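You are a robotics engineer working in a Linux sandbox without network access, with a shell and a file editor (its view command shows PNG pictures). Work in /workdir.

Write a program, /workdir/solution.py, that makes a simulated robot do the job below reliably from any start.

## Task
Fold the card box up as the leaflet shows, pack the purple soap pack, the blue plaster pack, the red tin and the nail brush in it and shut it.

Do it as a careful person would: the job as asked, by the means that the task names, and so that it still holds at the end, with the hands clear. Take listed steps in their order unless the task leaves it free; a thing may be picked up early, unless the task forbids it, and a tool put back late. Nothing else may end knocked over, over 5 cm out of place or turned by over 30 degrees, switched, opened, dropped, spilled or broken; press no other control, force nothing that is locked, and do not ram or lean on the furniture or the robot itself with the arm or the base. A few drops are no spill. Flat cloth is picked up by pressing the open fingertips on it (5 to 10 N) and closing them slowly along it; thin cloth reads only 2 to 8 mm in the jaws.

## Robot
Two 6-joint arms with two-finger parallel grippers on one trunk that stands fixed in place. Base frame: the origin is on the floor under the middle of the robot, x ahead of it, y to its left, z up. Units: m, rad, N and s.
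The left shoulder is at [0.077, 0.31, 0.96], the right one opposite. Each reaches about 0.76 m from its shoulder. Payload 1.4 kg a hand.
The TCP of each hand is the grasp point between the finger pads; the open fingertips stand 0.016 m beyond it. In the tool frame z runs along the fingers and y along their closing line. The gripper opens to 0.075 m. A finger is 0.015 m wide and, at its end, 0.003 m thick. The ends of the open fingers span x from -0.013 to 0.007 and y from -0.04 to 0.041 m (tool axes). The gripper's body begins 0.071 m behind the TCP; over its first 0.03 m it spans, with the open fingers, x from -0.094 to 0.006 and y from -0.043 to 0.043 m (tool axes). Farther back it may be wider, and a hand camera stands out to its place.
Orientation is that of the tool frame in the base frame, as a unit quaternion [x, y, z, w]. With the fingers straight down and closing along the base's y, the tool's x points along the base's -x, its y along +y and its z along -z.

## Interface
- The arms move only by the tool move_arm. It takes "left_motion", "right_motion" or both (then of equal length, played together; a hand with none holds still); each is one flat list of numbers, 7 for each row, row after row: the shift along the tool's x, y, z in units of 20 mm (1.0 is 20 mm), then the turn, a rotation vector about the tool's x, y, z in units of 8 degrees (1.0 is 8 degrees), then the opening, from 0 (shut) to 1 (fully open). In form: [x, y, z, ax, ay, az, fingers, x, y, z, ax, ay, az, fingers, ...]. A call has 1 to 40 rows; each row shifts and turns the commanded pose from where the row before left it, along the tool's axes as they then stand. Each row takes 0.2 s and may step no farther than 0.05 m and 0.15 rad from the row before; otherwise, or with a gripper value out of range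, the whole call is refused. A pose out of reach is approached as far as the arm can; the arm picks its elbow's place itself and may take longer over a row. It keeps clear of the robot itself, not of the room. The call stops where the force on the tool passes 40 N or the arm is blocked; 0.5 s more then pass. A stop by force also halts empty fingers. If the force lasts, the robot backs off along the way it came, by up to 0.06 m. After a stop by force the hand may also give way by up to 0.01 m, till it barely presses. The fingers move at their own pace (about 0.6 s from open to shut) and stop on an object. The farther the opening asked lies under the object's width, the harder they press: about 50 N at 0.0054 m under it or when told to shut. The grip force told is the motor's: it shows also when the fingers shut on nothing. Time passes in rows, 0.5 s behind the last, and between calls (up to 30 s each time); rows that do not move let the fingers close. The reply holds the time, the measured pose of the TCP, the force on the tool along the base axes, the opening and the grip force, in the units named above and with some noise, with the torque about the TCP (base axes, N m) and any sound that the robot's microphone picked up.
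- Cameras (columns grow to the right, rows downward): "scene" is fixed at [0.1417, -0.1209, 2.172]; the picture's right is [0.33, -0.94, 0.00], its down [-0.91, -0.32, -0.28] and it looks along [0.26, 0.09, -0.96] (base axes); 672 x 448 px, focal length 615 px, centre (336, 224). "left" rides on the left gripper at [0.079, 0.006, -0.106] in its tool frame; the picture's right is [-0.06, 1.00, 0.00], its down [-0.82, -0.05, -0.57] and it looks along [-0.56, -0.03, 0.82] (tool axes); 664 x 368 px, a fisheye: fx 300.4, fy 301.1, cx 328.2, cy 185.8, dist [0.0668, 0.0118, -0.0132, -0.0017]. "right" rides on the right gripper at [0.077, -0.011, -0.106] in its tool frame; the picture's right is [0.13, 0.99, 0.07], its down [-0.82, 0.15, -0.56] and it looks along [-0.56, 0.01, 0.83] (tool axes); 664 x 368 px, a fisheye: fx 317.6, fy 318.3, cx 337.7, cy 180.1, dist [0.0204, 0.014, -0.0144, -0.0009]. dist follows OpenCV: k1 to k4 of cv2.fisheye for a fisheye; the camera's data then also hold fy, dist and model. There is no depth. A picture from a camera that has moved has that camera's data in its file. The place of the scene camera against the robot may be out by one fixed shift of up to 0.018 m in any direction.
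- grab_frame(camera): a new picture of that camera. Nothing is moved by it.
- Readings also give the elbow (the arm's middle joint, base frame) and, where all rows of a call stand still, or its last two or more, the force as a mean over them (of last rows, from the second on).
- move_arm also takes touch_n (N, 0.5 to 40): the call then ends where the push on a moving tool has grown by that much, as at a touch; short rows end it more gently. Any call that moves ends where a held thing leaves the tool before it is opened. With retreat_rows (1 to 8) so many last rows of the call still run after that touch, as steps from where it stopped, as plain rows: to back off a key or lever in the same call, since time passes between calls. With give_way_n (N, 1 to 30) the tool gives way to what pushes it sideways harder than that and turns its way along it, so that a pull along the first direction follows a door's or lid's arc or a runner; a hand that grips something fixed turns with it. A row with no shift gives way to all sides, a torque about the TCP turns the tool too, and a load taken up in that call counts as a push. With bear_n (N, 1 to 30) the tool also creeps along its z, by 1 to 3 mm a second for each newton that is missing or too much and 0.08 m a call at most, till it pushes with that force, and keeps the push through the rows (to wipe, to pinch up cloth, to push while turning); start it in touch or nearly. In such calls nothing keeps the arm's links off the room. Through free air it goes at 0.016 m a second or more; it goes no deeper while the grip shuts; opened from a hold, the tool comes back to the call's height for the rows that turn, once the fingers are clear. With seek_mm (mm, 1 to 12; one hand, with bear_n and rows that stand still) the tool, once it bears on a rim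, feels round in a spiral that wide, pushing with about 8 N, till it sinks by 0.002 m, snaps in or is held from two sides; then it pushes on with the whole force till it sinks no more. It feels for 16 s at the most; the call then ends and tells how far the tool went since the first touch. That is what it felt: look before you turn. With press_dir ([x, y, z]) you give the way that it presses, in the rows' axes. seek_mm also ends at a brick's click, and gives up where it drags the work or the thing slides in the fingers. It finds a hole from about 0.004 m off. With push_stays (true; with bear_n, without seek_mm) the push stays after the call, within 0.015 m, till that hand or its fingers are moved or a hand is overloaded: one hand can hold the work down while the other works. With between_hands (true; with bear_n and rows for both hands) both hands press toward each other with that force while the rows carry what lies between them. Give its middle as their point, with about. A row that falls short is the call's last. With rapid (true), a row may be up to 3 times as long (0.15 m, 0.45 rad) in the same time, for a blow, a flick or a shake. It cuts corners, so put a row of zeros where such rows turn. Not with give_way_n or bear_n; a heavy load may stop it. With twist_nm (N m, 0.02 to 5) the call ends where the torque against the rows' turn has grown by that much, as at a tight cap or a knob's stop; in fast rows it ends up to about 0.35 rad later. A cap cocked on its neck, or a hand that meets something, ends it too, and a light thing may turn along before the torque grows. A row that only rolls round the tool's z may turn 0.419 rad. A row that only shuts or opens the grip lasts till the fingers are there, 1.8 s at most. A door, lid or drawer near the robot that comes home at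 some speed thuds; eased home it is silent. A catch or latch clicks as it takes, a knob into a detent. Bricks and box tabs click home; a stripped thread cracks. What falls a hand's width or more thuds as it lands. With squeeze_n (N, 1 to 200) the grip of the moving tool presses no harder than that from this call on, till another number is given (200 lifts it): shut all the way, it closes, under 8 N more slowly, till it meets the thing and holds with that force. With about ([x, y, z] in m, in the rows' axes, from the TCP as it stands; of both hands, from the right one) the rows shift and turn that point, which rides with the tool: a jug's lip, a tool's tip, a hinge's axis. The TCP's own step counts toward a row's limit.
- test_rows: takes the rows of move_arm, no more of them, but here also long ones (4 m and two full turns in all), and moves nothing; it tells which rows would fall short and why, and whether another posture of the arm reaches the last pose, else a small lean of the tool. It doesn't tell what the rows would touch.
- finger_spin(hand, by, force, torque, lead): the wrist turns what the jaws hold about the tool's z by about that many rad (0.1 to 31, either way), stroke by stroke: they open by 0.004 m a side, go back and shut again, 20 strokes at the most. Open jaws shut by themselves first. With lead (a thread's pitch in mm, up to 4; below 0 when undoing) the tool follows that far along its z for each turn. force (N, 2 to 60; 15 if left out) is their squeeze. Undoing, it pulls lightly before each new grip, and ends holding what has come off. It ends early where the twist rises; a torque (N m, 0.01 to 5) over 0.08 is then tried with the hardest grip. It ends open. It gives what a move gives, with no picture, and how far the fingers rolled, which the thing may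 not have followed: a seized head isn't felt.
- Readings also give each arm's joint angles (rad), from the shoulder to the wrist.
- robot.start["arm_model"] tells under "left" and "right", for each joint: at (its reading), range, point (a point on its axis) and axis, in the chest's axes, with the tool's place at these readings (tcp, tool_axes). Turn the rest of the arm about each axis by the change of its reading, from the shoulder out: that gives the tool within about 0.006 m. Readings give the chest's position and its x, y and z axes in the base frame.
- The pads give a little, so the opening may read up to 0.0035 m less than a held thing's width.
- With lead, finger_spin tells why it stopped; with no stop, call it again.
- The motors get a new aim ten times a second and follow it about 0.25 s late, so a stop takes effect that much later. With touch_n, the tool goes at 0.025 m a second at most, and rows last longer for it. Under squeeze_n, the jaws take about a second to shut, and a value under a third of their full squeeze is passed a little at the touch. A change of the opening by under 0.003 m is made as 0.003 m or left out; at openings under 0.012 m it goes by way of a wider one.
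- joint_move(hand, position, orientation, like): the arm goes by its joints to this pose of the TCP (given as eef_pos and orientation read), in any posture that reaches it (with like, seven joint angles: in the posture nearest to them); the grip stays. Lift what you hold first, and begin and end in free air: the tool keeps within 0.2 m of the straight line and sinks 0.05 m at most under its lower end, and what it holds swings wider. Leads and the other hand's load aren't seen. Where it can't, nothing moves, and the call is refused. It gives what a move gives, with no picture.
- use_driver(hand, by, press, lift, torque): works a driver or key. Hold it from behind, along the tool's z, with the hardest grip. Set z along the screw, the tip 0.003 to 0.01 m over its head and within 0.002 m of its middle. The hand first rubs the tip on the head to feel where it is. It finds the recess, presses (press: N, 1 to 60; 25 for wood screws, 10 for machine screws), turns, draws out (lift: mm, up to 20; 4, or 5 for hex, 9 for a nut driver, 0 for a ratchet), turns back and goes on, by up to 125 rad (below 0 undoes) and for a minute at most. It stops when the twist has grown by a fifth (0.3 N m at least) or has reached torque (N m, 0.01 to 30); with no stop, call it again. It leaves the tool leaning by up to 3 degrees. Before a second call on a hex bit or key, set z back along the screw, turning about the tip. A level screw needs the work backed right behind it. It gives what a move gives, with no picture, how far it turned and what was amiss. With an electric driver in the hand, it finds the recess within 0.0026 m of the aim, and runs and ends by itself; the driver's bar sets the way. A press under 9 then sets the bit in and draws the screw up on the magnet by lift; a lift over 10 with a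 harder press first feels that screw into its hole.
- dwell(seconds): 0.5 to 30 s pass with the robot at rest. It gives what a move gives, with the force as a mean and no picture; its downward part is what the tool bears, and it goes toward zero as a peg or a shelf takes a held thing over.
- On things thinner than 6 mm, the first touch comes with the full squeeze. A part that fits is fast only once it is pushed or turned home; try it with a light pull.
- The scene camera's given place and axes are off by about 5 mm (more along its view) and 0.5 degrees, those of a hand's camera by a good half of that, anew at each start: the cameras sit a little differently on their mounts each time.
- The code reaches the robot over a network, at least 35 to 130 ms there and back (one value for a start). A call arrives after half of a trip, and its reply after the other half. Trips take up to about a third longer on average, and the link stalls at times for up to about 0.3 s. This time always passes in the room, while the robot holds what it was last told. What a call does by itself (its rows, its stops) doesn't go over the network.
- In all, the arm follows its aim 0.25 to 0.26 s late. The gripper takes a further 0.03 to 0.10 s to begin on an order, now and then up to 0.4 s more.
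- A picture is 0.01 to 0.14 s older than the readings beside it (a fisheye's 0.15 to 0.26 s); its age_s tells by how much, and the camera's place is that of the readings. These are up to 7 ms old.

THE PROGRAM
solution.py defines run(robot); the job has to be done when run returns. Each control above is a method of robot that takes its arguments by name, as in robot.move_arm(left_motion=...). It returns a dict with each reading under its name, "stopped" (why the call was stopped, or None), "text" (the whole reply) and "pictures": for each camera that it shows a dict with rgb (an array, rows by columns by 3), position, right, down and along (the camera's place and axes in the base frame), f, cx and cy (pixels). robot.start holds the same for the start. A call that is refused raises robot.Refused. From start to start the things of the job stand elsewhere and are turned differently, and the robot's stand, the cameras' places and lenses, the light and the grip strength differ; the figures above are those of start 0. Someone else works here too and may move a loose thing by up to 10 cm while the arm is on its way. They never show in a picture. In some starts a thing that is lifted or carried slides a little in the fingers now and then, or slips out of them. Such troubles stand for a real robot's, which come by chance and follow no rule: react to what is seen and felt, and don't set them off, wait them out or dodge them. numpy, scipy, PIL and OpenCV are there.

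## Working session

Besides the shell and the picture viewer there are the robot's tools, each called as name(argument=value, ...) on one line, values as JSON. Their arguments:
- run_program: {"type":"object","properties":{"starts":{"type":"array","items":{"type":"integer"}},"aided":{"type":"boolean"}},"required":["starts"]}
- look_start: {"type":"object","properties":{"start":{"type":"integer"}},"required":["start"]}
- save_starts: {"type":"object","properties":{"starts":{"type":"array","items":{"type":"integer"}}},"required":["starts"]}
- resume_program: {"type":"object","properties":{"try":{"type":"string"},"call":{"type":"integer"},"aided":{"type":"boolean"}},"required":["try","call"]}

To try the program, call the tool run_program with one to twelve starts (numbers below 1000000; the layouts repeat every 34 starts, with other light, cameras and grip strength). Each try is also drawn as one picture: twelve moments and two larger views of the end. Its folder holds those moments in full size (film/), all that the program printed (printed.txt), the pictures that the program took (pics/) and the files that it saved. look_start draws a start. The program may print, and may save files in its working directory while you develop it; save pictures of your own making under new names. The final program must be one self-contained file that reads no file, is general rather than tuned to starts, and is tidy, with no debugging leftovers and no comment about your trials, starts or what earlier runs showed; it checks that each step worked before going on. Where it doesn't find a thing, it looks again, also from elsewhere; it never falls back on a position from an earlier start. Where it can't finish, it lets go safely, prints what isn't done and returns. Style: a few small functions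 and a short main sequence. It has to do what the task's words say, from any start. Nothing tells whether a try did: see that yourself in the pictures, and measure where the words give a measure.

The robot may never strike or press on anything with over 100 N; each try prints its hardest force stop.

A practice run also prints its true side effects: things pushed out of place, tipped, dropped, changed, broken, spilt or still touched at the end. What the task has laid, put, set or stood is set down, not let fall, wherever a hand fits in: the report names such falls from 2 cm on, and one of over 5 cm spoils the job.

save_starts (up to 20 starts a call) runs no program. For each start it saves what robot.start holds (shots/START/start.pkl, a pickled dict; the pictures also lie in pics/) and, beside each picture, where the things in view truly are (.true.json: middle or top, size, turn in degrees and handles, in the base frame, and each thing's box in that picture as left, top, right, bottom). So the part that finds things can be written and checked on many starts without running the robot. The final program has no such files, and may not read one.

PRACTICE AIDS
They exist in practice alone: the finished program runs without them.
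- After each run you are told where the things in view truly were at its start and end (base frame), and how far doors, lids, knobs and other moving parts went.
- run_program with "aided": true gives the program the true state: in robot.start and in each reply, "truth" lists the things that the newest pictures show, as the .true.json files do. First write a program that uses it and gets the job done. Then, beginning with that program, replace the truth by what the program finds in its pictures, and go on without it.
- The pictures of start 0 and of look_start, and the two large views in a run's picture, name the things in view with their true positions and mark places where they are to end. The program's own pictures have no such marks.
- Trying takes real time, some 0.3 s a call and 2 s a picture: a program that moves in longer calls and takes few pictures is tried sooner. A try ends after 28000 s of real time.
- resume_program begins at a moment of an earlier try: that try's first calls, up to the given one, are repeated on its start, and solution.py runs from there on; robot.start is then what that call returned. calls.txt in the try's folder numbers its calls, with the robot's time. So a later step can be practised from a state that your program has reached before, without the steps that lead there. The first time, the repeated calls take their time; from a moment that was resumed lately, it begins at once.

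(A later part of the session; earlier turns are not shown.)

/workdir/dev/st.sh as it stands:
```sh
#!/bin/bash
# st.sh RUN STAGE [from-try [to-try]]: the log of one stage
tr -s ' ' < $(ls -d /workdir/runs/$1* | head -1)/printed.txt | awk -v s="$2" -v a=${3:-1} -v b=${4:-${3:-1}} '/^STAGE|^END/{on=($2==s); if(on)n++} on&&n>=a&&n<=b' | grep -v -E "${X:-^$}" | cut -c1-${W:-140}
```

```bash
cd /workdir/dev; cat src/60_bench.py src/70_handle.py
```

```text
# ---------------------------------------------------------------- the two arms at the table

TUCKED = np.array([0.0, 0, 5, -12, 0, 0])  # hand drawn in and up
PARKED = np.array([38.0, 0, 0, 0, -20, -80])  # from there, out of the way with the camera on the table's middle
PLATE = (180, np.inf, 895)  # front and top of what the arms stand on
SPAN = 620  # how far out to the sides the arms may go
STANCES = np.array(sorted(product((5, 20, 35, 50, 60), (-40, -20, 0, 20, 40), range(-105, 106, 35)),  # lean, sway and roll of a pinning hand
                          key=lambda stance: length(np.divide(stance, (20, 20, 100)))))
CLEAR, AMPLE = 5.0, 14.0  # mm of room (or thirds of a degree to a joint's end) that do, and that are plenty
FIRM = 12  # N with which a hand pins the blank
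Plan = namedtuple("Plan", "score arm option way pin")


class Bench:
    """The arms, and what is known of the blank and the table."""

    def __init__(self, robot):
        self.robot, self.arms = robot, [Arm(robot, side) for side in SIDE]
        self.arms[0].other, self.arms[1].other = self.arms[::-1]
        self.place, self.angles, self.latched = shift(420, -60, 740), dict(FLAT), False
        self.table, self.scene, self.items, self.views = None, None, [Item(name) for name in KINDS], []

    def snap(self, arm):
        """A view from this arm's hand, or with None from the scene camera."""
        camera = arm.side if arm else "scene"
        view = View(self.robot.grab_frame(camera=camera)["pictures"][camera])
        if arm:
            view.joints, view.mount = arm.joints, inverse(link_frames(arm.side, arm.motors)[-1]) @ view.pose
            view.pose = arm.camera(view)
        elif self.scene is not None:
            view.pose = self.scene
        return view

    def look(self, arm, *changed):
        """Find the blank's place, as this hand has it, and its angles; those of the changed creases may be far from what is expected."""
        self.robot.dwell(seconds=0.5)
        self.views = [self.snap(owner) for owner in (arm, arm.other, None)]
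        fixed, place = LOCKED if self.latched else {}, shift(z=HALF + (self.table.edge - self.place)[2, 3]) @ self.place
        self.place, self.angles = track(self.views, place, self.angles | fixed, changed, fixed)

    def frames(self, state=None, place=np.eye(4)):
        return panel_frames(place, self.angles | (state or {}))

    def clicks(self):
        return sum(arm.clicks for arm in self.arms)

    def lid_arm(self):
        return max(self.arms, key=lambda arm: SIDE[arm.side] * self.place[1, 1])

    def home(self):
        """Where most steps are easy: in the middle, with the lid turned a little toward the robot."""
        side = SIDE[self.lid_arm().side]
        return shift(420, -60 * side, self.place[2, 3]) @ turn(Z, 90 - 80 * side)

    def room(self, arm, joints, place, state=None, fingers=True, avoid=None):
        """The least room round the arm in these postures: to the table, the robot, the card and the balls to avoid."""
        count = len(RADIUS) - 3 * (not fingers)
        balls, radius = arm.balls(joints)[..., :count, :], RADIUS[:count]
        raised = {k: f for k, f in self.frames(state).items() if carry(f, OUTLINE[k])[:, 2].max() > 6}
        gaps = [card_distance(carry(inverse(place), balls), raised), self.table.distance(balls), SPAN - abs(balls[..., 1]),
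                balls[..., 2] - place[2, 3] + 30 * (np.arange(count) >= len(RADIUS) - 3), length(np.maximum(balls - PLATE, 0)),
                length((balls - shoulder(arm.side))[..., :2]) - 70 + np.maximum(balls[..., 2] - 1060, 0),
                length((balls - shoulder(arm.other.side))[..., :2]) - 130]
        if avoid is not None:
            gaps.append((length(balls[..., None, None, :] - avoid.reshape(-1, len(RADIUS), 3)) - RADIUS).min((-1, -2)) - 15)
        return (np.min(gaps, axis=0) - radius).min(-1)

    def rate(self, arm, ways, states, place, **checks):
        """The room that each way (poses in the blank's frame, one for each state of the card, further ones for the first) leaves this arm."""
        joints, margin = arm.solve(place @ ways)
        score = np.minimum(3 * margin.min(-1), AMPLE)
        for k, state in zip(range(ways.shape[1]), states + states[:1] * ways.shape[1]):
            ok = score > 0
            if ok.any():
                score[ok] = np.minimum(score[ok], self.room(arm, joints[ok, k], place, state, **checks))
        return score

    def over(self, tips):
        """These poses at one spot, raised clear of the card there."""
        card, spot = card_points(self.frames()), np.reshape(tips, (-1, 4, 4))[0, :3, 3]
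        return shift(z=card[length((card - spot)[:, :2]) < 25, 2].max(initial=50) + 30 - spot[2]) @ tips

    def find_pin(self, arm, spots, states, place, avoid=None):
        """The room and the pose for a hand that holds the blank at one of these spots: points to press on, or lists of poses; the first are best."""
        best = 0, None
        for spot in spots:
            if fingers := np.ndim(spot) == 1:
                spot = inverse(place) @ arm.stance(carry(place, (*spot, HALF)[:3]), *STANCES.T)
            tips = np.array(spot)[:, None]
            if self.table.margin((place @ spot[0])[:3, 3]) > 12:
                joints = arm.solve(place @ spot)[0]
                aimed = arm.balls(joints - fingers * FIRM * arm.levers(joints)[..., 2] / STIFFNESS)
                score = np.min([self.rate(arm, np.repeat(tips, len(states), 1), states, place, fingers=fingers, avoid=avoid),
                                self.rate(arm, self.over(tips), [{}], place), (length(np.maximum(aimed - PLATE, 0)) - RADIUS).min(-1) + 15], axis=0)
                k = np.argmax(score - np.linspace(0, 2, len(score)))
                if score[k] > best[0] + 1:
                    best = score[k], spot[k]
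                if best[0] > AMPLE - 2:
                    break
        return best

    def choose(self, options, way, states, cost, arms=None, may_slide=True, on=(0, 0, 0), spots=()):
        """The best plan for a stroke, with the points "on" over the table and the other hand holding one of the spots, if any.
        Where nothing suits, the blank is first slid elsewhere."""
        options, arms = list(options), arms or self.arms
        ways, costs = np.array([way(*option) for option in options]), np.array([cost(*option) for option in options])

        def best(place):
            score = np.array([self.rate(arm, ways, states, place, fingers=False) for arm in arms])
            score = np.minimum(score, min(self.table.margin(carry(place, on)).min(), self.table.margin(place[:3, 3]) - 30 * may_slide))
            order = np.argsort(costs - score + 10 * np.maximum(CLEAR - score, 0), axis=None)[:6 if spots else 1]
            plan = Plan(0, *[None] * 4)
            for a, k in zip(*np.unravel_index(order, score.shape)):
                arm, room, pin = arms[a], score[a, k], None
                if spots and room > plan.score + 2:
                    room, pin = self.find_pin(arm.other, spots, states, place, arm.balls(arm.solve(place @ ways[k])[0]))
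                if min(room, score[a, k]) > plan.score + 2:
                    plan = Plan(min(room, score[a, k]), arm, options[k], ways[k], pin)
            return plan

        for _ in range(2 * may_slide):
            if best(self.place).score >= CLEAR:
                break
            slide(self, self.better_place(lambda place: best(place).score))
        plan = best(self.place)
        if not plan.score:
            raise Trouble("no hand gets there")
        return plan

    def better_place(self, score):
        """A place that the blank can be slid to, near home, with a good score."""
        dx, dy, yaw = np.array(list(product(range(-100, 101, 20), range(-180, 181, 30), range(-56, 57, 8)))).T
        places, card = shift(dx, dy) @ self.home() @ turn(Z, yaw), card_points(self.frames())[::3]
        remote = sum(weight * length(carry(places, card) - carry(at, card)).mean(-1) for weight, at in ((2, self.home()), (1, self.place)))
        best = CLEAR, None
        for tried, place in enumerate(place for place in places[np.argsort(remote)] if self.table.takes(card, between(self.place, place))):
            best = max(best, (score(place), place), key=lambda pair: pair[0])
            if best[0] > max(AMPLE - 2 - tried / 20, CLEAR):
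                break
        if best[1] is None:
            raise Trouble("no place on the table suits")
        return best[1]

    def travel(self, arm, tip, jaw):
        """Go through free air, drawing the hand in as far as that takes."""
        if arm.adrift:
            arm.restart(arm.reply)
        start, end = arm.goal, arm.solve(tip)[0]
        best = None
        for tuck in (0, 0.2, 0.4, 0.7, 1):
            corners = [start, *(j + tuck * (TUCKED - j) * (0, 1, 1, 1, 1, 0) for j in (start, end)), end]
            path = np.concatenate([np.linspace(a, b, int(abs(b - a).max() / 5) + 2)[1:] for a, b in zip(corners, corners[1:])])
            room = self.room(arm, path, self.place, avoid=arm.other.balls(arm.other.joints))
            if best is None or room.min() > best[0] + 2:
                best = room.min(), path
            if room.min() >= min(25, room[0] - 1, room[-1] - 1):
                break
        arm.move(*(step(pose, jaw) for pose in arm.tip(best[1])), pace=45)
        if arm.adrift:
            with suppress(self.robot.Refused):
                arm.regain()

    def park(self, *arms):
        for arm in arms or self.arms:
            rest = TUCKED + PARKED * SIDE[arm.side]
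            if arm.adrift or abs(arm.goal - rest).max() > 8:
                self.travel(arm, arm.tip(rest), arm.jaw)

    def approach(self, arm, tip, jaw):
        """Bring a hand to this pose over the blank, and see from there that the blank is still in its place."""
        place = self.place
        self.travel(arm, place @ tip, jaw)
        self.look(arm)
        if length(((self.place - place) @ tip)[:3, 3]) > 20:
            raise Trouble("the box has moved")

    def press(self, arm, pin, force=-FIRM * Z):
        """Bring the shut fingers down to this pose on the blank, and press with this force."""
        if pin is None:
            raise Trouble("no hand gets there")
        self.approach(arm, self.over(pin), 2)
        tip = self.place @ pin
        arm.move(step(shift(z=12) @ tip, 2), pace=15)
        arm.move(step(tip, 2), step(tip, 2, self.place[:3, :3] @ force), pace=6)

    def take(self, arm, tip, jaw):
        arm.move(step(tip, jaw), pace=12)
        arm.grip(0)
        if arm.width < 1:
            raise Trouble("the jaws missed the card")

    def clamp(self, arm, pin):
        self.approach(arm, self.over(pin), 40)
        self.take(arm, self.place @ pin, 40)

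    def begin(self, plan, jaw, hold=None):
        """Set the holding hand, if any, and bring the working hand to the last pose of its way, which is where it starts from."""
        if plan.pin is None:
            self.park(plan.arm.other)
        else:
            self.park(plan.arm)
            (hold or self.press)(plan.arm.other, plan.pin)
            self.angles["tilt"] = int(plan.pin[1, 3] > CREASE["back"][1, 3] and self.angles["back"] > 15)
        self.approach(plan.arm, plan.way[-1], jaw)

    def end(self, plan, *changed):
        """Take both hands away and see what has come of a stroke."""
        self.park(plan.arm)
        if plan.pin is not None:
            plan.arm.other.lift()
        self.park()
        self.look(plan.arm, *changed)

    def withdraw(self):
        """Let go and take both hands away, from wherever they are."""
        for arm in self.arms:
            if arm.pose[2, 3] < self.place[2, 3] + 250:
                with suppress(Trouble, self.robot.Refused):
                    arm.move(step(arm.pose, arm.jaw), step(arm.pose, min(arm.width + 20, JAW)), pace=8)
                    arm.move(*(step(shift(z=20) @ arm.target @ shift(z=-back), JAW) for back in (10, 65)), pace=12, squeeze_n=200)
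        for arm in self.arms * 2:
            with suppress(Trouble, self.robot.Refused):
                self.park(arm)


# ---------------------------------------------------------------- handling the blank


def astride(name, along, slant, flip):
    """Poses with the jaws across a crease: inner fingertip at (u, z) from it, that wide open, tilted inward."""
    style = turn(X, slant) @ turn(Z, -90 * flip) @ DOWN
    return lambda u, z, width, tilt: CREASE[name] @ shift(u, along, z) @ turn(-Y, tilt) @ shift(width / 2) @ style


def meet_edge(bench, arm, name, pose, flip, u, width, tilt):
    """Slide the outer fingertip in along the table, to a little short of u from the crease, where it meets the panel's edge and nudges the blank."""
    out = (bench.place @ CREASE[name])[:3, 0]

    def at(back, up, force):
        return step(bench.place @ pose(u + back, up - HALF, -width, tilt), width, force, flip * width / 2)

    arm.move(at(14, 14, 0 * Z))
    arm.move(at(14, 0, 0 * Z), at(14, 0, -3.5 * Z), pace=5)
    bench.place = shift(z=(arm.pose - arm.target)[2, 3]) @ bench.place
    arm.move(at(12, 0, -0.7 * Z), at(-6, 0, -0.7 * (Z + out)), pace=5)
    arm.insist(-out)
    gone = (carry(arm.pose, flip * width / 2 * Y) - carry(bench.place @ CREASE[name], u * X)) @ out
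    bench.place = shift(*gone * out) @ bench.place


def shove(bench, place):
    """Slide the flat blank between two fingertips, one at each end."""
    course, plans = between(np.eye(4), inverse(bench.place) @ place), {}
    for name, arm in (("flap", bench.lid_arm()), ("inner", bench.lid_arm().other)):

        def way(along, slant, flip, tilt):
            pose = astride(name, along, slant, flip)
            return [*(course @ pose(DEPTH[name], -HALF, -50, tilt)), pose(DEPTH[name] + 14, 70, -50, tilt)]

        options = product((-60, 0, 60) if name == "flap" else (-80, 0, 80), range(-45, 46, 15), (1, -1), (-8, -20))
        plans[name] = bench.choose(options, way, [{}] * 6, lambda along, slant, flip, tilt: abs(along) / 25 + abs(slant) / 15 - tilt / 4, [arm], False)
    for plan in plans.values():
        bench.approach(plan.arm, plan.way[-1], 50)
    for name, (_, arm, (along, slant, flip, tilt), _, _) in plans.items():
        meet_edge(bench, arm, name, astride(name, along, slant, flip), flip, DEPTH[name], 50, tilt)
    paths, places = {}, between(bench.place, shift(z=(bench.place - place)[2, 3]) @ place)
    for name, plan in plans.items():
        tips = places @ inverse(bench.place) @ plan.arm.target
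        ahead = unit((tips[-1] - tips[0])[:3, 3])
        paths[plan.arm] = [step(tip, 50, ahead - 1.5 * (Z + (at @ CREASE[name])[:3, 0]), 25 * plan.option[2]) for tip, at in zip(tips, places)]
    together(paths, pace=6)
    bench.place = place
    for name, plan in plans.items():
        plan.arm.move(*(step(shift(*10 * (place @ CREASE[name])[:3, 0] + up * Z) @ plan.arm.target, 50) for up in (2, 70)), pace=10)
    bench.end(plans["flap"])


def clasp(radius, along, slant, flip):
    """The hand's pose, in a panel's frame, when it grips that panel by its faces."""
    return shift(radius, along) @ turn(Y, 90) @ turn(X, slant) @ turn(Z, -90 * flip) @ DOWN


def clears_ears(grip):
    """Whether fingers that grip a side like this fit between its ears."""
    outline = carry(grip, [(x, 0, -h) for h in range(0, 61, 5) for x in (6, -5 - 0.9 * h)])
    return abs(outline[outline[:, 0] < 55, 1]).max() < 68


class Grasp:
    """A hand that takes one of these panels by its faces, to lead it through the states course(most) for the first of mosts in reach.
    The jaws come turned as for the first state, and fold the panel that far as they shut."""

    def __init__(self, bench, names, bite, alongs, course, mosts=(0,), may_slide=True, **needs):
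        self.bench, self.bite, depth = bench, bite, DEPTH[names[0]]

        def ahead(name):
            return self.states[0].get(name, bench.angles[name]) - bench.angles[name]

        def entry(name):
            return shift(depth - bite / 2 / cos(ahead(name))) @ turn(-Y, ahead(name)) @ shift(bite / 2 - depth)

        def way(name, *style):
            tips = np.array([frames[0][name] @ entry(name)] + [later[name] for later in frames[1:]]) @ clasp(depth - bite, *style)
            return [*tips, *(tips[[-1, 0]] @ shift(z=-bite - 25))]

        def fits(name, along, slant, flip):
            eared = any(PARENT[ear] == name and bench.angles[ear] > 45 for ear in EARS)
            return slant * flip <= 50 - ahead(name) / 3 and (not eared or clears_ears(clasp(depth - bite, along, slant, flip)))

        for self.most in mosts:
            self.states = course(self.most)
            frames = [bench.frames(state) for state in [{}] + self.states]
            options = [o for o in product(names, alongs, range(-80, 81, 10), (1, -1)) if fits(*o)]
            with suppress(*[Trouble] * (self.most != mosts[-1])):
                self.plan = bench.choose(options, way, [{}] + self.states, lambda name, along, slant, flip: abs(slant) / 15 + abs(along) / 50,
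                                         may_slide=may_slide and self.most == mosts[-1], **needs)
                break
        self.arm, self.name, self.grip = self.plan.arm, self.plan.option[0], clasp(depth - bite, *self.plan.option[1:])
        jaw = 36 + bite * sin(ahead(self.name)) / cos(ahead(self.name))
        bench.begin(self.plan, jaw)
        bench.take(self.arm, bench.frames(place=bench.place)[self.name] @ entry(self.name) @ self.grip, jaw)

    def lead(self, states, force=0, at=(0, 0, 0)):
        """Lead the panel through these states, pressing this point of the blank on the table."""
        place = self.bench.place
        self.arm.move(*(step(self.bench.frames(state, place)[self.name] @ self.grip, 0, -force * Z, at=carry(place, at)) for state in states), pace=7)

    def unpin(self, state):
        """Take the other hand away while the blank is held in this state."""
        angles, self.bench.angles = self.bench.angles, self.bench.angles | state
        try:
            self.arm.other.lift()
            self.bench.park(self.arm.other)
        finally:
            self.bench.angles, self.plan = angles, self.plan._replace(pin=None)

    def drop(self, *changed):
        self.arm.release(self.bite + 25)
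        self.bench.end(self.plan, *changed)


def slide(bench, place):
    """Bring the blank to another place: by a side wall, if one stands."""
    clear_table(bench, between(bench.place, place))
    walls = [name for name in SIDES if bench.angles[name] > 40]
    if not walls:
        return shove(bench, place)
    stand_level(bench)
    moves = between(np.eye(4), inverse(bench.place) @ place, 4)
    grasp = Grasp(bench, walls, 24, (-40, 0, 40), lambda angle: [dict.fromkeys(walls, angle) | {"tipped": move} for move in moves],
                  (90,) if len(walls) > 1 else (90, 105, 120, 132), may_slide=False)
    grasp.lead(grasp.states)
    bench.place = place
    grasp.drop()


def stand_level(bench):
    """Press the bottom down, if the box has tipped back on its lid."""
    if bench.angles["tilt"]:
        worker = bench.lid_arm()
        pin = bench.find_pin(worker.other, [(0, 0), (30, 0), (-30, 0)], [{"tilt": 0}], bench.place)[1]
        bench.press(worker.other, pin, -3 * Z)
        bench.angles["tilt"] = 0
        bench.end(Plan(0, worker, None, None, pin))
```

```bash
cd /workdir/dev; cat src/20_card.py src/30_arm.py; ./py sum.py 090
```

```text
# ---------------------------------------------------------------- the blank
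# Its frame: origin in the middle of the bottom, in the card's mid-plane, y toward the lid.

HALF = 1.5  # half the card's thickness
SIDES, WINGS = [("side", 1), ("side", -1)], [("wing", 1), ("wing", -1)]
EARS = [("ear", s, end) for end in (1, -1) for s in (1, -1)]


def mirrored(half):
    return half + [(-x, y) for x, y in half[::-1]]


def cut_pattern():
    """Each panel's parent, a point on its crease, its direction from there and its outline."""
    tabbed = [(37, -187.5), (38, -190.3), (69, -190.3), (70, -187.5), (91, -187.5), (93.5, -139.4)]
    cut = {
        "bottom": (None, (0, 0), X, mirrored([(96.6, -81.6), (96.6, 81.6)])),
        "front": ("bottom", (0, -81.6), -Y, mirrored([(97.8, -132.7), (97.8, -81.6)])),
        "rim": ("front", (0, -132.7), -Y, mirrored([(93.5, -139.4), (93.5, -132.7)])),
        "inner": ("rim", (0, -139.4), -Y, mirrored(tabbed)),
        "back": ("bottom", (0, 81.6), Y, mirrored([(97.8, 81.6), (97.8, 132.5)])),
        "lid": ("back", (0, 132.5), Y, mirrored([(93, 132.5), (93, 285.6)])),
        "flap": ("lid", (0, 285.6), Y, mirrored([(87.3, 285.6), (75.7, 328.4)])),
    }
    side = np.array([(96.6, -78.3), (147.2, -78.3), (147.2, 78.3), (96.6, 78.3)])
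    ear = np.array([(99.5, 78.3), (145.3, 78.3), (145.3, 118.3), (134.8, 137.3), (99.5, 137.3)])
    wing = np.array([(92, 140), (103, 143), (113, 151), (125, 167), (134.9, 186.5), (134.9, 262.8), (92, 279)])
    for s in (1, -1):
        cut["side", s] = ("bottom", (96.6 * s, 0), s * X, side * (s, 1))
        cut["wing", s] = ("lid", (92 * s, 225), s * X, wing * (s, 1))
        for end in (1, -1):
            cut["ear", s, end] = (("side", s), (96.6 * s, 78.3 * end), end * Y, ear * (s, end))
    return cut


CUT = cut_pattern()
PARENT = {name: part[0] for name, part in CUT.items()}
FLAT = dict.fromkeys([*PARENT, "tilt"], 0.0)
LOCKED = dict.fromkeys(["front", *SIDES, *EARS[2:]], 90) | {"rim": 82, "inner": 97}  # with the tabs in their slots
# A crease's frame has x into its panel and z off the card's inner face.
CREASE = {name: shift(*at) @ turn(Z, atan(out[1], out[0])) for name, (_, at, out, _) in CUT.items()}
HINGE = {name: inverse(CREASE[parent]) @ CREASE[name] for name, parent in PARENT.items() if parent}
OUTLINE = {name: carry(inverse(CREASE[name]), np.pad(part[3], ((0, 0), (0, 1)))) for name, part in CUT.items()}
DEPTH = {name: outline[:, 0].max() for name, outline in OUTLINE.items()} | {"inner": 48.1}
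GRID = {name: np.array([(x, y, 0) for x, y in product(*(np.linspace(a, b, int(b - a) // 20 + 2) for a, b in zip(o.min(0), o.max(0)[:2])))])
        for name, o in OUTLINE.items()}


def rolled(name, angle):
    """The pose of the bottom when it is rolled up about this crease."""
    return CREASE[name] @ turn(Y, angle) @ inverse(CREASE[name])


def panel_frames(place, angles):
    """Each panel's frame, for a blank at this place folded by these angles. With a "tilt" of 1 it lies on its lid; it may be held "tipped"."""
    frames = {"bottom": place @ angles.get("tipped", rolled("back", angles.get("tilt", 0) * angles.get("back", 0)))}
    for name, bend in zip(HINGE, turn(-Y, [angles.get(name, 0) for name in HINGE])):
        frames[name] = frames[PARENT[name]] @ HINGE[name] @ bend
    return frames


def card_points(frames):
    """Points all over these panels."""
    return np.concatenate([carry(frame, GRID[name]) for name, frame in frames.items()])


def card_distance(points, frames):
    """How far each point is from the nearest of these panels."""
    gap = np.full(points.shape[:-1], np.inf)
    for name, frame in frames.items():
        local = carry(inverse(frame), points)
        gap = np.minimum(gap, length(local - np.clip(local, OUTLINE[name].min(0), OUTLINE[name].max(0))))
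    return gap - HALF


def springs_to(angle):
    """Where a crease comes to rest after it was bent this far."""
    return 0.635 * angle - 14


def strain(name, angle, rest):
    """The moment (N mm) that holds a crease at this angle."""
    return 0.72 * np.ptp(OUTLINE[name][:, 1]) * np.clip((angle - rest) / (0.5 * rest + 18), -1, 1)


# ---------------------------------------------------------------- moving an arm

STIFFNESS = np.radians([80, 80, 80, 10, 10, 10])  # N m a degree
FRICTION = np.array([0.2, 0.18, 0.77, 0.63, 0.63, 0.5])  # degrees that a joint trails its aim
PLAY = np.array([0.17, 0.07, 0.04, 0.04, 0.05, 0.05])  # degrees that a link trails its motor
FLEX = np.array([0.05, 0.05, 0.05, 0.37, 0.37, 0.37])  # degrees a N m
SAG = np.array([0, 1.4, 0.8, 3.7, 5.7, 0])  # degrees for each metre that a joint holds the hand out


def step(tip, jaw, force=(0, 0, 0), lever=0.0, at=None):
    """A point of a path; the force is exerted at that point, or that far from the middle along the closing line."""
    return tip, jaw, np.r_[force, np.cross(lever * tip[:3, 1] if at is None else at - tip[:3, 3], force) / 1000]


class Arm:
    """One arm. Its soft joints are aimed ahead by their friction and by the load that is wanted."""

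    def __init__(self, robot, side):
        self.robot, self.side, self.other, self.adrift, self.clicks = robot, side, None, True, 0
        self.zero, self.base, self.mount = np.zeros(6), np.eye(4), np.eye(4)  # errors of the readings, the stand and the camera's place
        self.restart(robot.start)
        self.jaw = self.width

    def correct(self, errors):
        self.zero, self.mount = errors[:6], nudge(errors[12:15], errors[15:])
        self.base = nudge(shoulder(self.side) + errors[6:9], errors[9:12]) @ shift(*-shoulder(self.side))

    def read(self, reply):
        self.reply, self.motors, self.width = reply, joints_of(reply, self.side), 1000 * reply[self.side + "_width"]
        self.joints = self.motors + self.slack(self.motors)

    def restart(self, reply):
        self.lead, self.load = np.zeros(6), np.zeros(6)
        self.read(reply)
        self.aim, self.goal = tip_of(reply, self.side), self.joints

    def tip(self, joints):
        return self.base @ link_frames(self.side, joints + self.zero)[-1]

    @property
    def pose(self):
        return self.tip(self.joints)

    @property
    def target(self):
        return self.tip(self.goal)

    def camera(self, view):
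        return self.tip(view.joints) @ view.mount @ self.mount

    def solve(self, tips):
        joints = solve_joints(self.side, inverse(self.base) @ tips) - self.zero
        return joints, np.minimum(np.minimum(joints - LOW, HIGH - joints).min(-1), (joints[..., 2] + 64) / 2)

    def balls(self, joints):
        frames = link_frames(self.side, joints + self.zero)
        return carry(self.base, np.stack([carry(frames[int(b[0])], b[1:4]) for b in BULK], axis=-2))

    def sees(self, joints, points):
        """The share of these points that the hand's camera has in sight past the fingers."""
        x, y, z = np.moveaxis(carry(inverse(self.tip(joints)), points) - LENS, -1, 0)
        return ((abs(atan(-x, z) - 26) < 17) & (atan(abs(y), np.hypot(x, z)) < 50)).mean(-1)

    def levers(self, joints, at=(0, 0, 0)):
        """The joints' torques for each unit of force and moment at this point of the hand."""
        *frames, tip = link_frames(self.side, joints)
        axes = np.stack([frame[..., :3, :3] @ axis for frame, (_, axis) in zip(frames, LINKS)], axis=-2)
        spans = np.stack([carry(tip, at) - frame[..., :3, 3] for frame in frames], axis=-2)
        return np.concatenate([np.cross(axes, spans) / 1000, axes], axis=-1)

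    def slack(self, joints):
        """How far the links stand off their motors: by their weight, by the play in the gears and by the load."""
        sag = SAG * self.levers(joints, (-44, 0, -112))[:, 2]
        return -sag - PLAY * np.clip(self.lead / FRICTION, -1, 1) - FLEX * (self.levers(joints) @ self.load)

    def drag(self, joints):
        """The shoulder's friction grows with the weight that it holds out."""
        frames = link_frames(self.side, joints)
        reach = [length((frames[k][:3, 3] - shoulder(self.side))[:2]) - 20 for k in (2, 3, 4, 6)]
        return FRICTION + np.eye(6)[1] * abs(np.dot(reach, (1.2, 0.48, 1.2, 0.34))) / 1000

    def aim_for(self, tip, load):
        joints = self.solve(tip)[0]
        drag = self.drag(joints)
        self.lead = np.clip(self.lead + 10 * (joints - self.goal), np.minimum(-drag, self.lead), np.maximum(drag, self.lead))
        self.goal, self.load = joints, load
        aim = joints - self.slack(joints) + self.lead + self.levers(joints) @ load / STIFFNESS
        return link_frames(self.side, np.clip(aim, LOW, HIGH))[-1]

    def note(self, reply):
        self.clicks += reply.get("heard", "").count("click")
        for arm in (self, self.other):
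            (arm.restart if reply["stopped"] else arm.read)(reply)
            arm.adrift |= bool(reply["stopped"]) or f"{arm.side} hand out of reach" in reply["text"]
        if reply["stopped"] or sum(map(float, re.findall(r"short by ([\d.]+) m", reply["text"]))) > 0.04:
            raise Trouble(reply["stopped"] or f"the {self.side} hand fell short")

    def regain(self):
        """Make the commanded pose known again, after a call that was cut short."""
        tool = self.aim @ inverse(TIP)
        self.note(self.robot.joint_move(hand=self.side, position=(tool[:3, 3] / 1000).tolist(),
                                        orientation=Rotation.from_matrix(tool[:3, :3]).as_quat().tolist(),
                                        like=self.reply[self.side + "_joint angles"]))
        self.adrift = False

    def send(self, aims, **options):
        play({self: aims}, **options)

    def move(self, *path, **options):
        together({self: path}, **options)

    def grip(self, jaw, squeeze=200):
        self.send([(self.aim, jaw)] * 3, squeeze_n=squeeze)

    def release(self, back=40, jaw=30):
        if self.load.any():
            self.send([(self.aim, max(self.jaw, self.width + 1))])
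        self.move(step(self.target, max(self.jaw, self.width)), step(self.target, jaw), step(self.target @ shift(z=-back), jaw), pace=8, squeeze_n=200)

    def lift(self, height=70):
        jaw = self.jaw or 30
        self.move(step(self.pose, jaw), step(shift(z=height) @ self.pose, jaw), pace=10)

    def insist(self, direction, within=2, tries=8):
        """Push harder in this direction till the fingertips get there."""
        for _ in range(tries):
            lack = (self.target - self.pose)[:3, 3] @ direction
            if lack < within:
                return
            self.move((self.target, self.jaw, self.load + np.r_[direction * min(0.2 * lack + 0.3, 1.5), 0, 0, 0]))

    def push(self):
        """The force that the fingertips exert, from how far the joints trail."""
        weight = 1 / (self.drag(self.joints) * STIFFNESS)
        torque = (solve_joints(self.side, self.aim) - self.motors - self.lead) * STIFFNESS
        return np.linalg.lstsq(self.levers(self.joints)[:, :3] * weight[:, None], torque * weight, rcond=None)[0]

    def stance(self, points, lean=0, sway=0, roll=0):
        """Fingers down at these points, leaning back toward the shoulder and sideways, and rolled."""
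        x, y, z = np.moveaxis(np.asarray(points, float), -1, 0)
        bearing = atan(y - shoulder(self.side)[1], x - shoulder(self.side)[0])
        return shift(x, y, z) @ turn(Z, bearing) @ turn(-Y, lean) @ turn(X, sway) @ turn(Z, roll) @ DOWN


def play(aims, **options):
    """Play equally long lists of (aim, jaw), one for each arm that moves, as rows."""
    rows, first = {arm: [] for arm in aims}, next(iter(aims))
    for point in zip(*aims.values()):
        ways = [TIP @ inverse(arm.aim) @ aim @ inverse(TIP) for arm, (aim, _) in zip(aims, point)]
        count = int(max(max(length(way[:3, 3]) / 45, length(turn_of(way)) / 8) for way in ways)) + 1
        for arm, way, (aim, jaw) in zip(aims, ways, point):
            marks = between(np.eye(4), way, count + 1)
            for part in inverse(marks[:-1]) @ marks[1:]:
                rows[arm].append([*part[:3, 3] / 20, *turn_of(part) / 8, np.clip(jaw / JAW, 0, 1)])
            arm.aim, arm.jaw = aim, jaw
    for k in range(0, len(rows[first]), 40):
        reply = first.robot.move_arm(**{arm.side + "_motion": np.ravel(rows[arm][k:k + 40]).tolist() for arm in aims}, **options)
        if "left the tool" in (reply["stopped"] or ""):  # also said when card gives way in the jaws: go on
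            for arm in (first, first.other):
                arm.aim, arm.adrift = tip_of(reply, arm.side), True
            near = np.argmin([length((aim - first.aim)[:3].ravel() * np.tile((50, 50, 50, 1), 3)) for aim, _ in aims[first]])
            if first.other not in aims and first.other.load.any():
                first.other.send([(first.other.aim_for(first.other.target, first.other.load), first.other.jaw)])
            return play({arm: rest[near:] for arm, rest in aims.items()}, **options)
        first.note(reply)


def together(paths, pace=25, **options):
    """The arms go through their steps in straight lines and in time with each other, pace mm a row."""
    fine = {arm: [(arm.target, arm.jaw, arm.load)] for arm in paths}
    for steps in zip(*paths.values()):
        count = 0
        for way, (tip, jaw, _) in zip(fine.values(), steps):
            gap = inverse(way[-1][0]) @ tip
            count = max(count, length(gap[:3, 3]) / pace, abs(jaw - way[-1][1]) / pace, length(turn_of(gap)) / min(6, pace))
        for way, (tip, jaw, load) in zip(fine.values(), steps):
            tip0, jaw0, load0 = way[-1]
            way += [(blend(tip0, tip, k), jaw0 + k * (jaw - jaw0), load0 + k * (load - load0)) for k in np.linspace(0, 1, int(count) + 2)[1:]]
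    for arm, way in fine.items():
        if arm.solve(np.array([tip for tip, _, _ in way[1:]]))[1].min() < -5.5:
            raise Trouble(f"out of the {arm.side} hand's reach")
    play({arm: [(arm.aim_for(tip, load), jaw) for tip, jaw, load in way[1:] + way[-1:]] for arm, way in fine.items()}, **options)
== 090_start109
 1#94asa !the fingers lost the card's edge! AGAIN(crack s+=24)#195 2#225 3#242s AGAIN(tip_over s-=15)#284 !no place on the table suits! AGAIN(tip_over s-=15)#288 AGAIN(tip_over s-=15)#292 AGAIN(tip_over s-=15)#296 AGAIN(tip_over s-=15)#300 AGAIN(tip_over s-=15)#304 AGAIN(tip_over s-=15)#308 !could not fold ('side', -1)!
END t846 #308 box=453,-104/9 s+=82 e+-=-1 s-=15
== 090_start110
 1#100s !the fingers lost the card's edge! AGAIN(crack s-=22)#170 2#197 3#214ass !out of the right hand's reach! AGAIN(tip_over )#256 <#263 right hand : row 4 (row 4: would meet the robot's body; short by 0.029 m)> 4#286 6#317 7#341s 8#378s 9#416 12#439 13#457 14#473 15#524 16#542 17#565s 18#602 19#625s 20#663 <#678 right hand : row 16 (row 16: would meet the other arm; short by 0.017 m)> <#679 right hand : row 1 (row 1: would meet the other arm; short by 0.017 m)> <#680 right hand : row 1 (row 1: would meet the other arm; short by 0.018 m)> <#681 right hand : row 1 (row 1: would meet the other arm; short by 0.017 m)> <#682 right hand : row 1 (row 1: would meet the other arm; short by 0.017 m)> <#683 right hand : row 1 (row 1: would meet the other arm; short by 0.016 m)> <#684 right hand : row 1 (row 1: would meet the other arm; short by 0.017 m)> <#685 right hand : row 1 (row 1: would meet the other arm; short by 0.016 m)> <#686 right hand : row 1 (row 1: would meet the other arm; short by 0.016 m)> AGAIN(flatten w-=76)#697 21#724as 22#765 23#779 !the tin is not in the hand!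 AGAIN(pack )#795 24#823 25#837 26#877 AGAIN(press_lid )#891 AGAIN(press_lid )#905 AGAIN(press_lid )#919 AGAIN(press_lid )#933 AGAIN(press_lid )#947 AGAIN(press_lid )#961 AGAIN(press_lid )#975 !could not press the lid down!
END t2454 #975 box=424,52/161 fr=90 ri=81 in=98 ba=88 li=95 fl=85 s+=91 w+=95 e++=90 e+-=90 s-=90 w-=103 e-+=92 e--=90
== 090_start104
 1#93 2#136 3#153sa [#209 -2,-1/0.1 w-=41(0) 1s] 4#209 5#239 6#269s 7#306 8#329 9#352s 12#390 13#408 14#424 15#475 16#493s 17#530 18#553 19#576 20#603 21#627 22#653 23#667 24#680 25#694
END t1808 #734 box=443,-63/9 fr=90 ri=80 in=99 ba=88 li=95 fl=85 s+=89 w+=103 e++=90 e+-=90 s-=91 w-=95 e-+=90 e--=90
== 090_start102
 1#93s !the fingers lost the card's edge! AGAIN(crack )#157s AGAIN(crack s-=25)#216 2#242 !the jaws missed the card! AGAIN(bend s-=23)#255s !no hand gets there! AGAIN(bend s-=23)#259s AGAIN(bend s-=23)#263s AGAIN(bend s-=23)#267s AGAIN(bend s-=23)#271s AGAIN(bend s-=23)#275s AGAIN(bend s-=23)#279 !could not fold ('side', -1)!
END t495 #279 box=358,76/-165 s-=23
== 090_start103
 1#94s 2#167 3#184ss 4#240 6#271s 7#308s 8#346 9#369sa 12#419 13#437 14#453 15#507 16#525s 17#562s 18#599 19#622 20#648s 21#692a !no hand can carry the tin! AGAIN(pack )#719 22#732 23#746 !the tin isn't where it was! AGAIN(pack )#759a 24#800 25#815
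END t1966 #854 box=421,-75/-7 fr=90 ri=82 in=97 ba=88 li=95 fl=85 s+=89 w+=102 e++=90 e+-=90 s-=91 w-=103 e-+=90 e--=90
== 090_start126
 1#92ass 2#207 3#224s AGAIN(tip_over s-=16)#266 !no place on the table suits! AGAIN(tip_over s-=16)#270 AGAIN(tip_over s-=16)#274 AGAIN(tip_over s-=16)#278 AGAIN(tip_over s-=16)#282 AGAIN(tip_over s-=16)#286 AGAIN(tip_over s-=16)#290 !could not fold ('side', -1)!
END t796 #290 box=443,-68/9 s+=83 e++=1 s-=16 w-=1
```

```bash
cd /workdir/dev; W=200 ./st.sh 090_start109 3 | tail -32; echo; W=200 ./st.sh 090_start126 3 | tail -28; echo;  W=200 ./st.sh 090_start103 3 | tail -28
```

```text
STAGE 3 tip_over s- t510 #242 box=361,-95/-4 s+=82 e++=-1 e+-=-1
 SLIDE 349,-88/-3 > 460,-90/10
 chose __init__ l s+ 40 -40 1 sc14 0s
 look #247 moved 1,0/-0 z750.6 err 2,0/0.0 1s
 take #248 |l 98,44,22 e-2,4,-5 F0,-1,-2 w39.0
 grip #249 box=366,-96/-4 s+=90 |l 101,43,23 e0,3,-3 F0,-1,-2 w2.0
 lead #250 box=469,-100/9 |l 193,65,23 e-3,0,-4 F0,0,0 w2.0
 release #251 box=470,-100/9 s+=82 |l 98,69,62 e0,-2,-2 F0,1,1 w30.0
 look #256 moved -2,0/-1 z749.8 err 0,2/-0.0 0s
 chose __init__ r s+ 0 0 1 sc8 pin -119,0,2 64s
 look #261 moved 1,0/0 z749.8 err 1,2/-0.1 0s
 press #262 |l -123,2,11 e-5,2,-3 F3,-4,-4 w1.8
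 press #263 |l -123,-5,7 e-5,-5,6 F3,-3,-16 w1.5
 look #268 moved -1,-1/-0 z749.4 err 0,1/0.0 1s
 take #269 |r 101,1,12 e-5,1,-3 F0,-1,2 w54.8
 grip #270 box=473,-99/9 s+=110 |r 96,2,11 e-11,2,-4 F2,0,-2 w2.0
 lead #272 box=383,-117/6t76 fr=1 s+=71 e++=0 s-=22 |r -76,-2,232 e17,-2,28 F0,1,-4 w2.0
 lead #274 box=439,-109/7t46 ba=1 s+=86 s-=16 |r 25,-3,173 e11,-3,10 F-2,0,-1 w2.0
 lift #275 box=419,-117/9t41 ba=-1 s+=87 |l -148,-18,73 e-2,0,-2 F0,1,0 w1.8
 travel #276 box=419,-117/10t41 |l -76,577,258 e-1,2,1 F0,0,0 w1.8
 lead #277 box=464,-102/10t1 ba=0 s+=111 s-=15 |r 86,1,11 e-5,1,-4 F1,0,-1 w2.0
 release #278 box=463,-103/10 fr=0 s+=110 |r 86,0,11 e-4,0,-4 F1,0,-2 w3.0
 release #279 box=453,-104/9 s+=82 |r 68,-3,67 e0,-3,-3 F0,1,-2 w30.2
 look #284 moved -17,-3/-0 z750.9 s-~14 s+~83 err 0,0/-0.0 1s

STAGE 3 tip_over s- t459 #224 box=379,-58/1 s+=83 e++=-1 e+-=-1
 SLIDE 379,-55/0 > 460,-60/10
 chose __init__ l s+ 40 -30 1 sc14 0s
 look #229 moved 1,1/0 z743.6 err 2,2/0.3 1s
 take #230 |l 100,42,26 e-2,2,0 F1,-1,-1 w39.1
 grip #231 box=384,-60/1 s+=90 |l 100,40,27 e-1,0,1 F1,-1,-2 w1.9
 lead #232 box=457,-65/10 s+=89 |l 167,48,28 e-3,-3,1 F1,0,-2 w1.9
 release #233 s+=83 |l 97,63,68 e-1,-2,-1 F0,1,1 w30.0
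 look #238 moved -4,-2/-0 z743.3 err 1,1/0.4 1s
 chose __init__ r s+ -45 0 1 sc7 pin -119,0,2 64s
 look #243 moved 0,1/0 z742.9 err 1,2/0.3 1s
 press #244 |l -121,4,11 e-3,4,-3 F1,-2,-1 w2.3
 press #245 box=458,-65/10 |l -121,-3,7 e-3,-3,5 F5,-6,-20 w1.5
 look #250 moved 0,-2/-0 z741.6 err 1,1/-0.1 1s
 take #251 |r 103,-45,13 e-3,0,-3 F0,0,0 w54.3
 grip #252 box=461,-65/11 s+=110 e+-=0 |r 96,-44,9 e-11,1,-6 F2,0,-2 w2.3
 lead #254 box=371,-85/8t76 s+=71 e++=1 s-=23 |r -77,-48,231 e16,-3,28 F2,2,-5 w2.3
 lead #256 box=428,-77/8t46 ba=1 s+=86 s-=17 |r 24,-50,170 e10,-5,7 F-3,0,-1 w2.3
 lift #257 box=408,-84/10t41 ba=-1 s+=87 |l -147,-20,76 e-2,-1,0 F0,1,1 w2.3
 lead #259 box=451,-68/11 ba=0 s+=111 s-=16 |r 86,-45,10 e-5,0,-5 F1,0,-2 w2.3
 release #260 box=450,-68/10 s+=109 |r 85,-44,9 e-5,1,-6 F1,0,-3 w3.4
 release #261 box=443,-68/9 s+=83 |r 69,-47,67 e0,-2,-3 F1,1,-2 w30.4
 travel #262 w-=1 |r -218,-359,266 e1,-1,-1 F0,0,1 w30.4
 look #266 moved -15,0/-1 z744.0 s-~14 s+~84 err 0,1/0.3 1s

 take #190 |l 97,43,23 e-3,3,-4 F0,0,1 w39.0
 grip #191 box=400,-82/-7 s+=90 |l 99,42,22 e-2,2,-4 F0,0,1 w2.2
 lead #192 box=481,-88/18 s+=89 |l 154,83,23 e-5,1,-4 F0,0,1 w2.2
 release #193 box=482,-88/18 s+=82 |l 99,62,65 e0,0,-4 F0,1,1 w30.1
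 look #198 moved -1,2/-1 z743.3 err 0,1/-0.0 0s
 SLIDE 478,-88/17 > 480,-60/26
 chose __init__ l s+ 40 -40 1 sc14 0s
 look #203 moved 2,-2/-0 z742.5 err 2,-2/0.0 0s
 take #204 |l 98,45,20 e-3,5,-6 F0,0,0 w39.0
 grip #205 box=487,-86/18 s+=90 |l 100,44,22 e-2,4,-5 F0,0,0 w2.2
 lead #206 box=482,-62/26 s+=89 |l 96,83,22 e-4,2,-5 F1,-1,-1 w2.2
 release #207 box=483,-62/26 s+=82 |l 101,67,61 e2,-1,-3 F0,0,0 w30.4
 look #212 moved -2,-1/-1 z743.2 err 0,1/0.2 0s
 chose __init__ r s+ -20 0 1 sc10 pin -119,-30,2 66s
 look #217 moved 1,0/0 z742.5 err 1,0/0.2 0s
 press #218 |l -122,-25,9 e-4,5,-4 F1,-2,-1 w2.9
 press #219 |l -125,-31,4 e-6,-1,3 F3,-3,-16 w2.2
 look #224 moved -1,-1/-0 z741.6 err 0,-1/0.1 1s
 take #225 |r 104,-18,14 e-2,2,-2 F-1,0,2 w54.7
 grip #226 box=484,-61/26 s+=110 |r 95,-18,11 e-12,2,-4 F1,0,1 w2.2
 lead #228 box=402,-102/26t87 ba=-1 s+=52 s-=87 |r -95,-17,200 e-2,3,-3 F-3,-1,2 w2.2
 lead #230 box=451,-77/27t53 s+=77 s-=52 |r 16,-19,162 e1,1,-1 F-2,0,0 w2.2
 lift #231 box=444,-82/26t50 s+=78 s-=50 |l -121,-30,73 e1,1,-4 F0,1,0 w2.9
 travel #232 box=444,-83/26t50 |l 73,548,265 e0,2,3 F0,0,-1 w2.9
 lead #233 box=478,-65/26 ba=0 s+=111 |r 87,-20,11 e-3,0,-5 F0,0,0 w2.2
 release #234 s+=110 |r 88,-20,9 e-3,0,-6 F0,0,0 w3.2
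 release #235 box=468,-68/24 s+=82 |r 70,-18,68 e1,2,-2 F-2,-1,3 w30.4
 look #240 moved -14,-1/-2 z742.9 s-~48 s+~84 err 2,-1/0.6 1s
```

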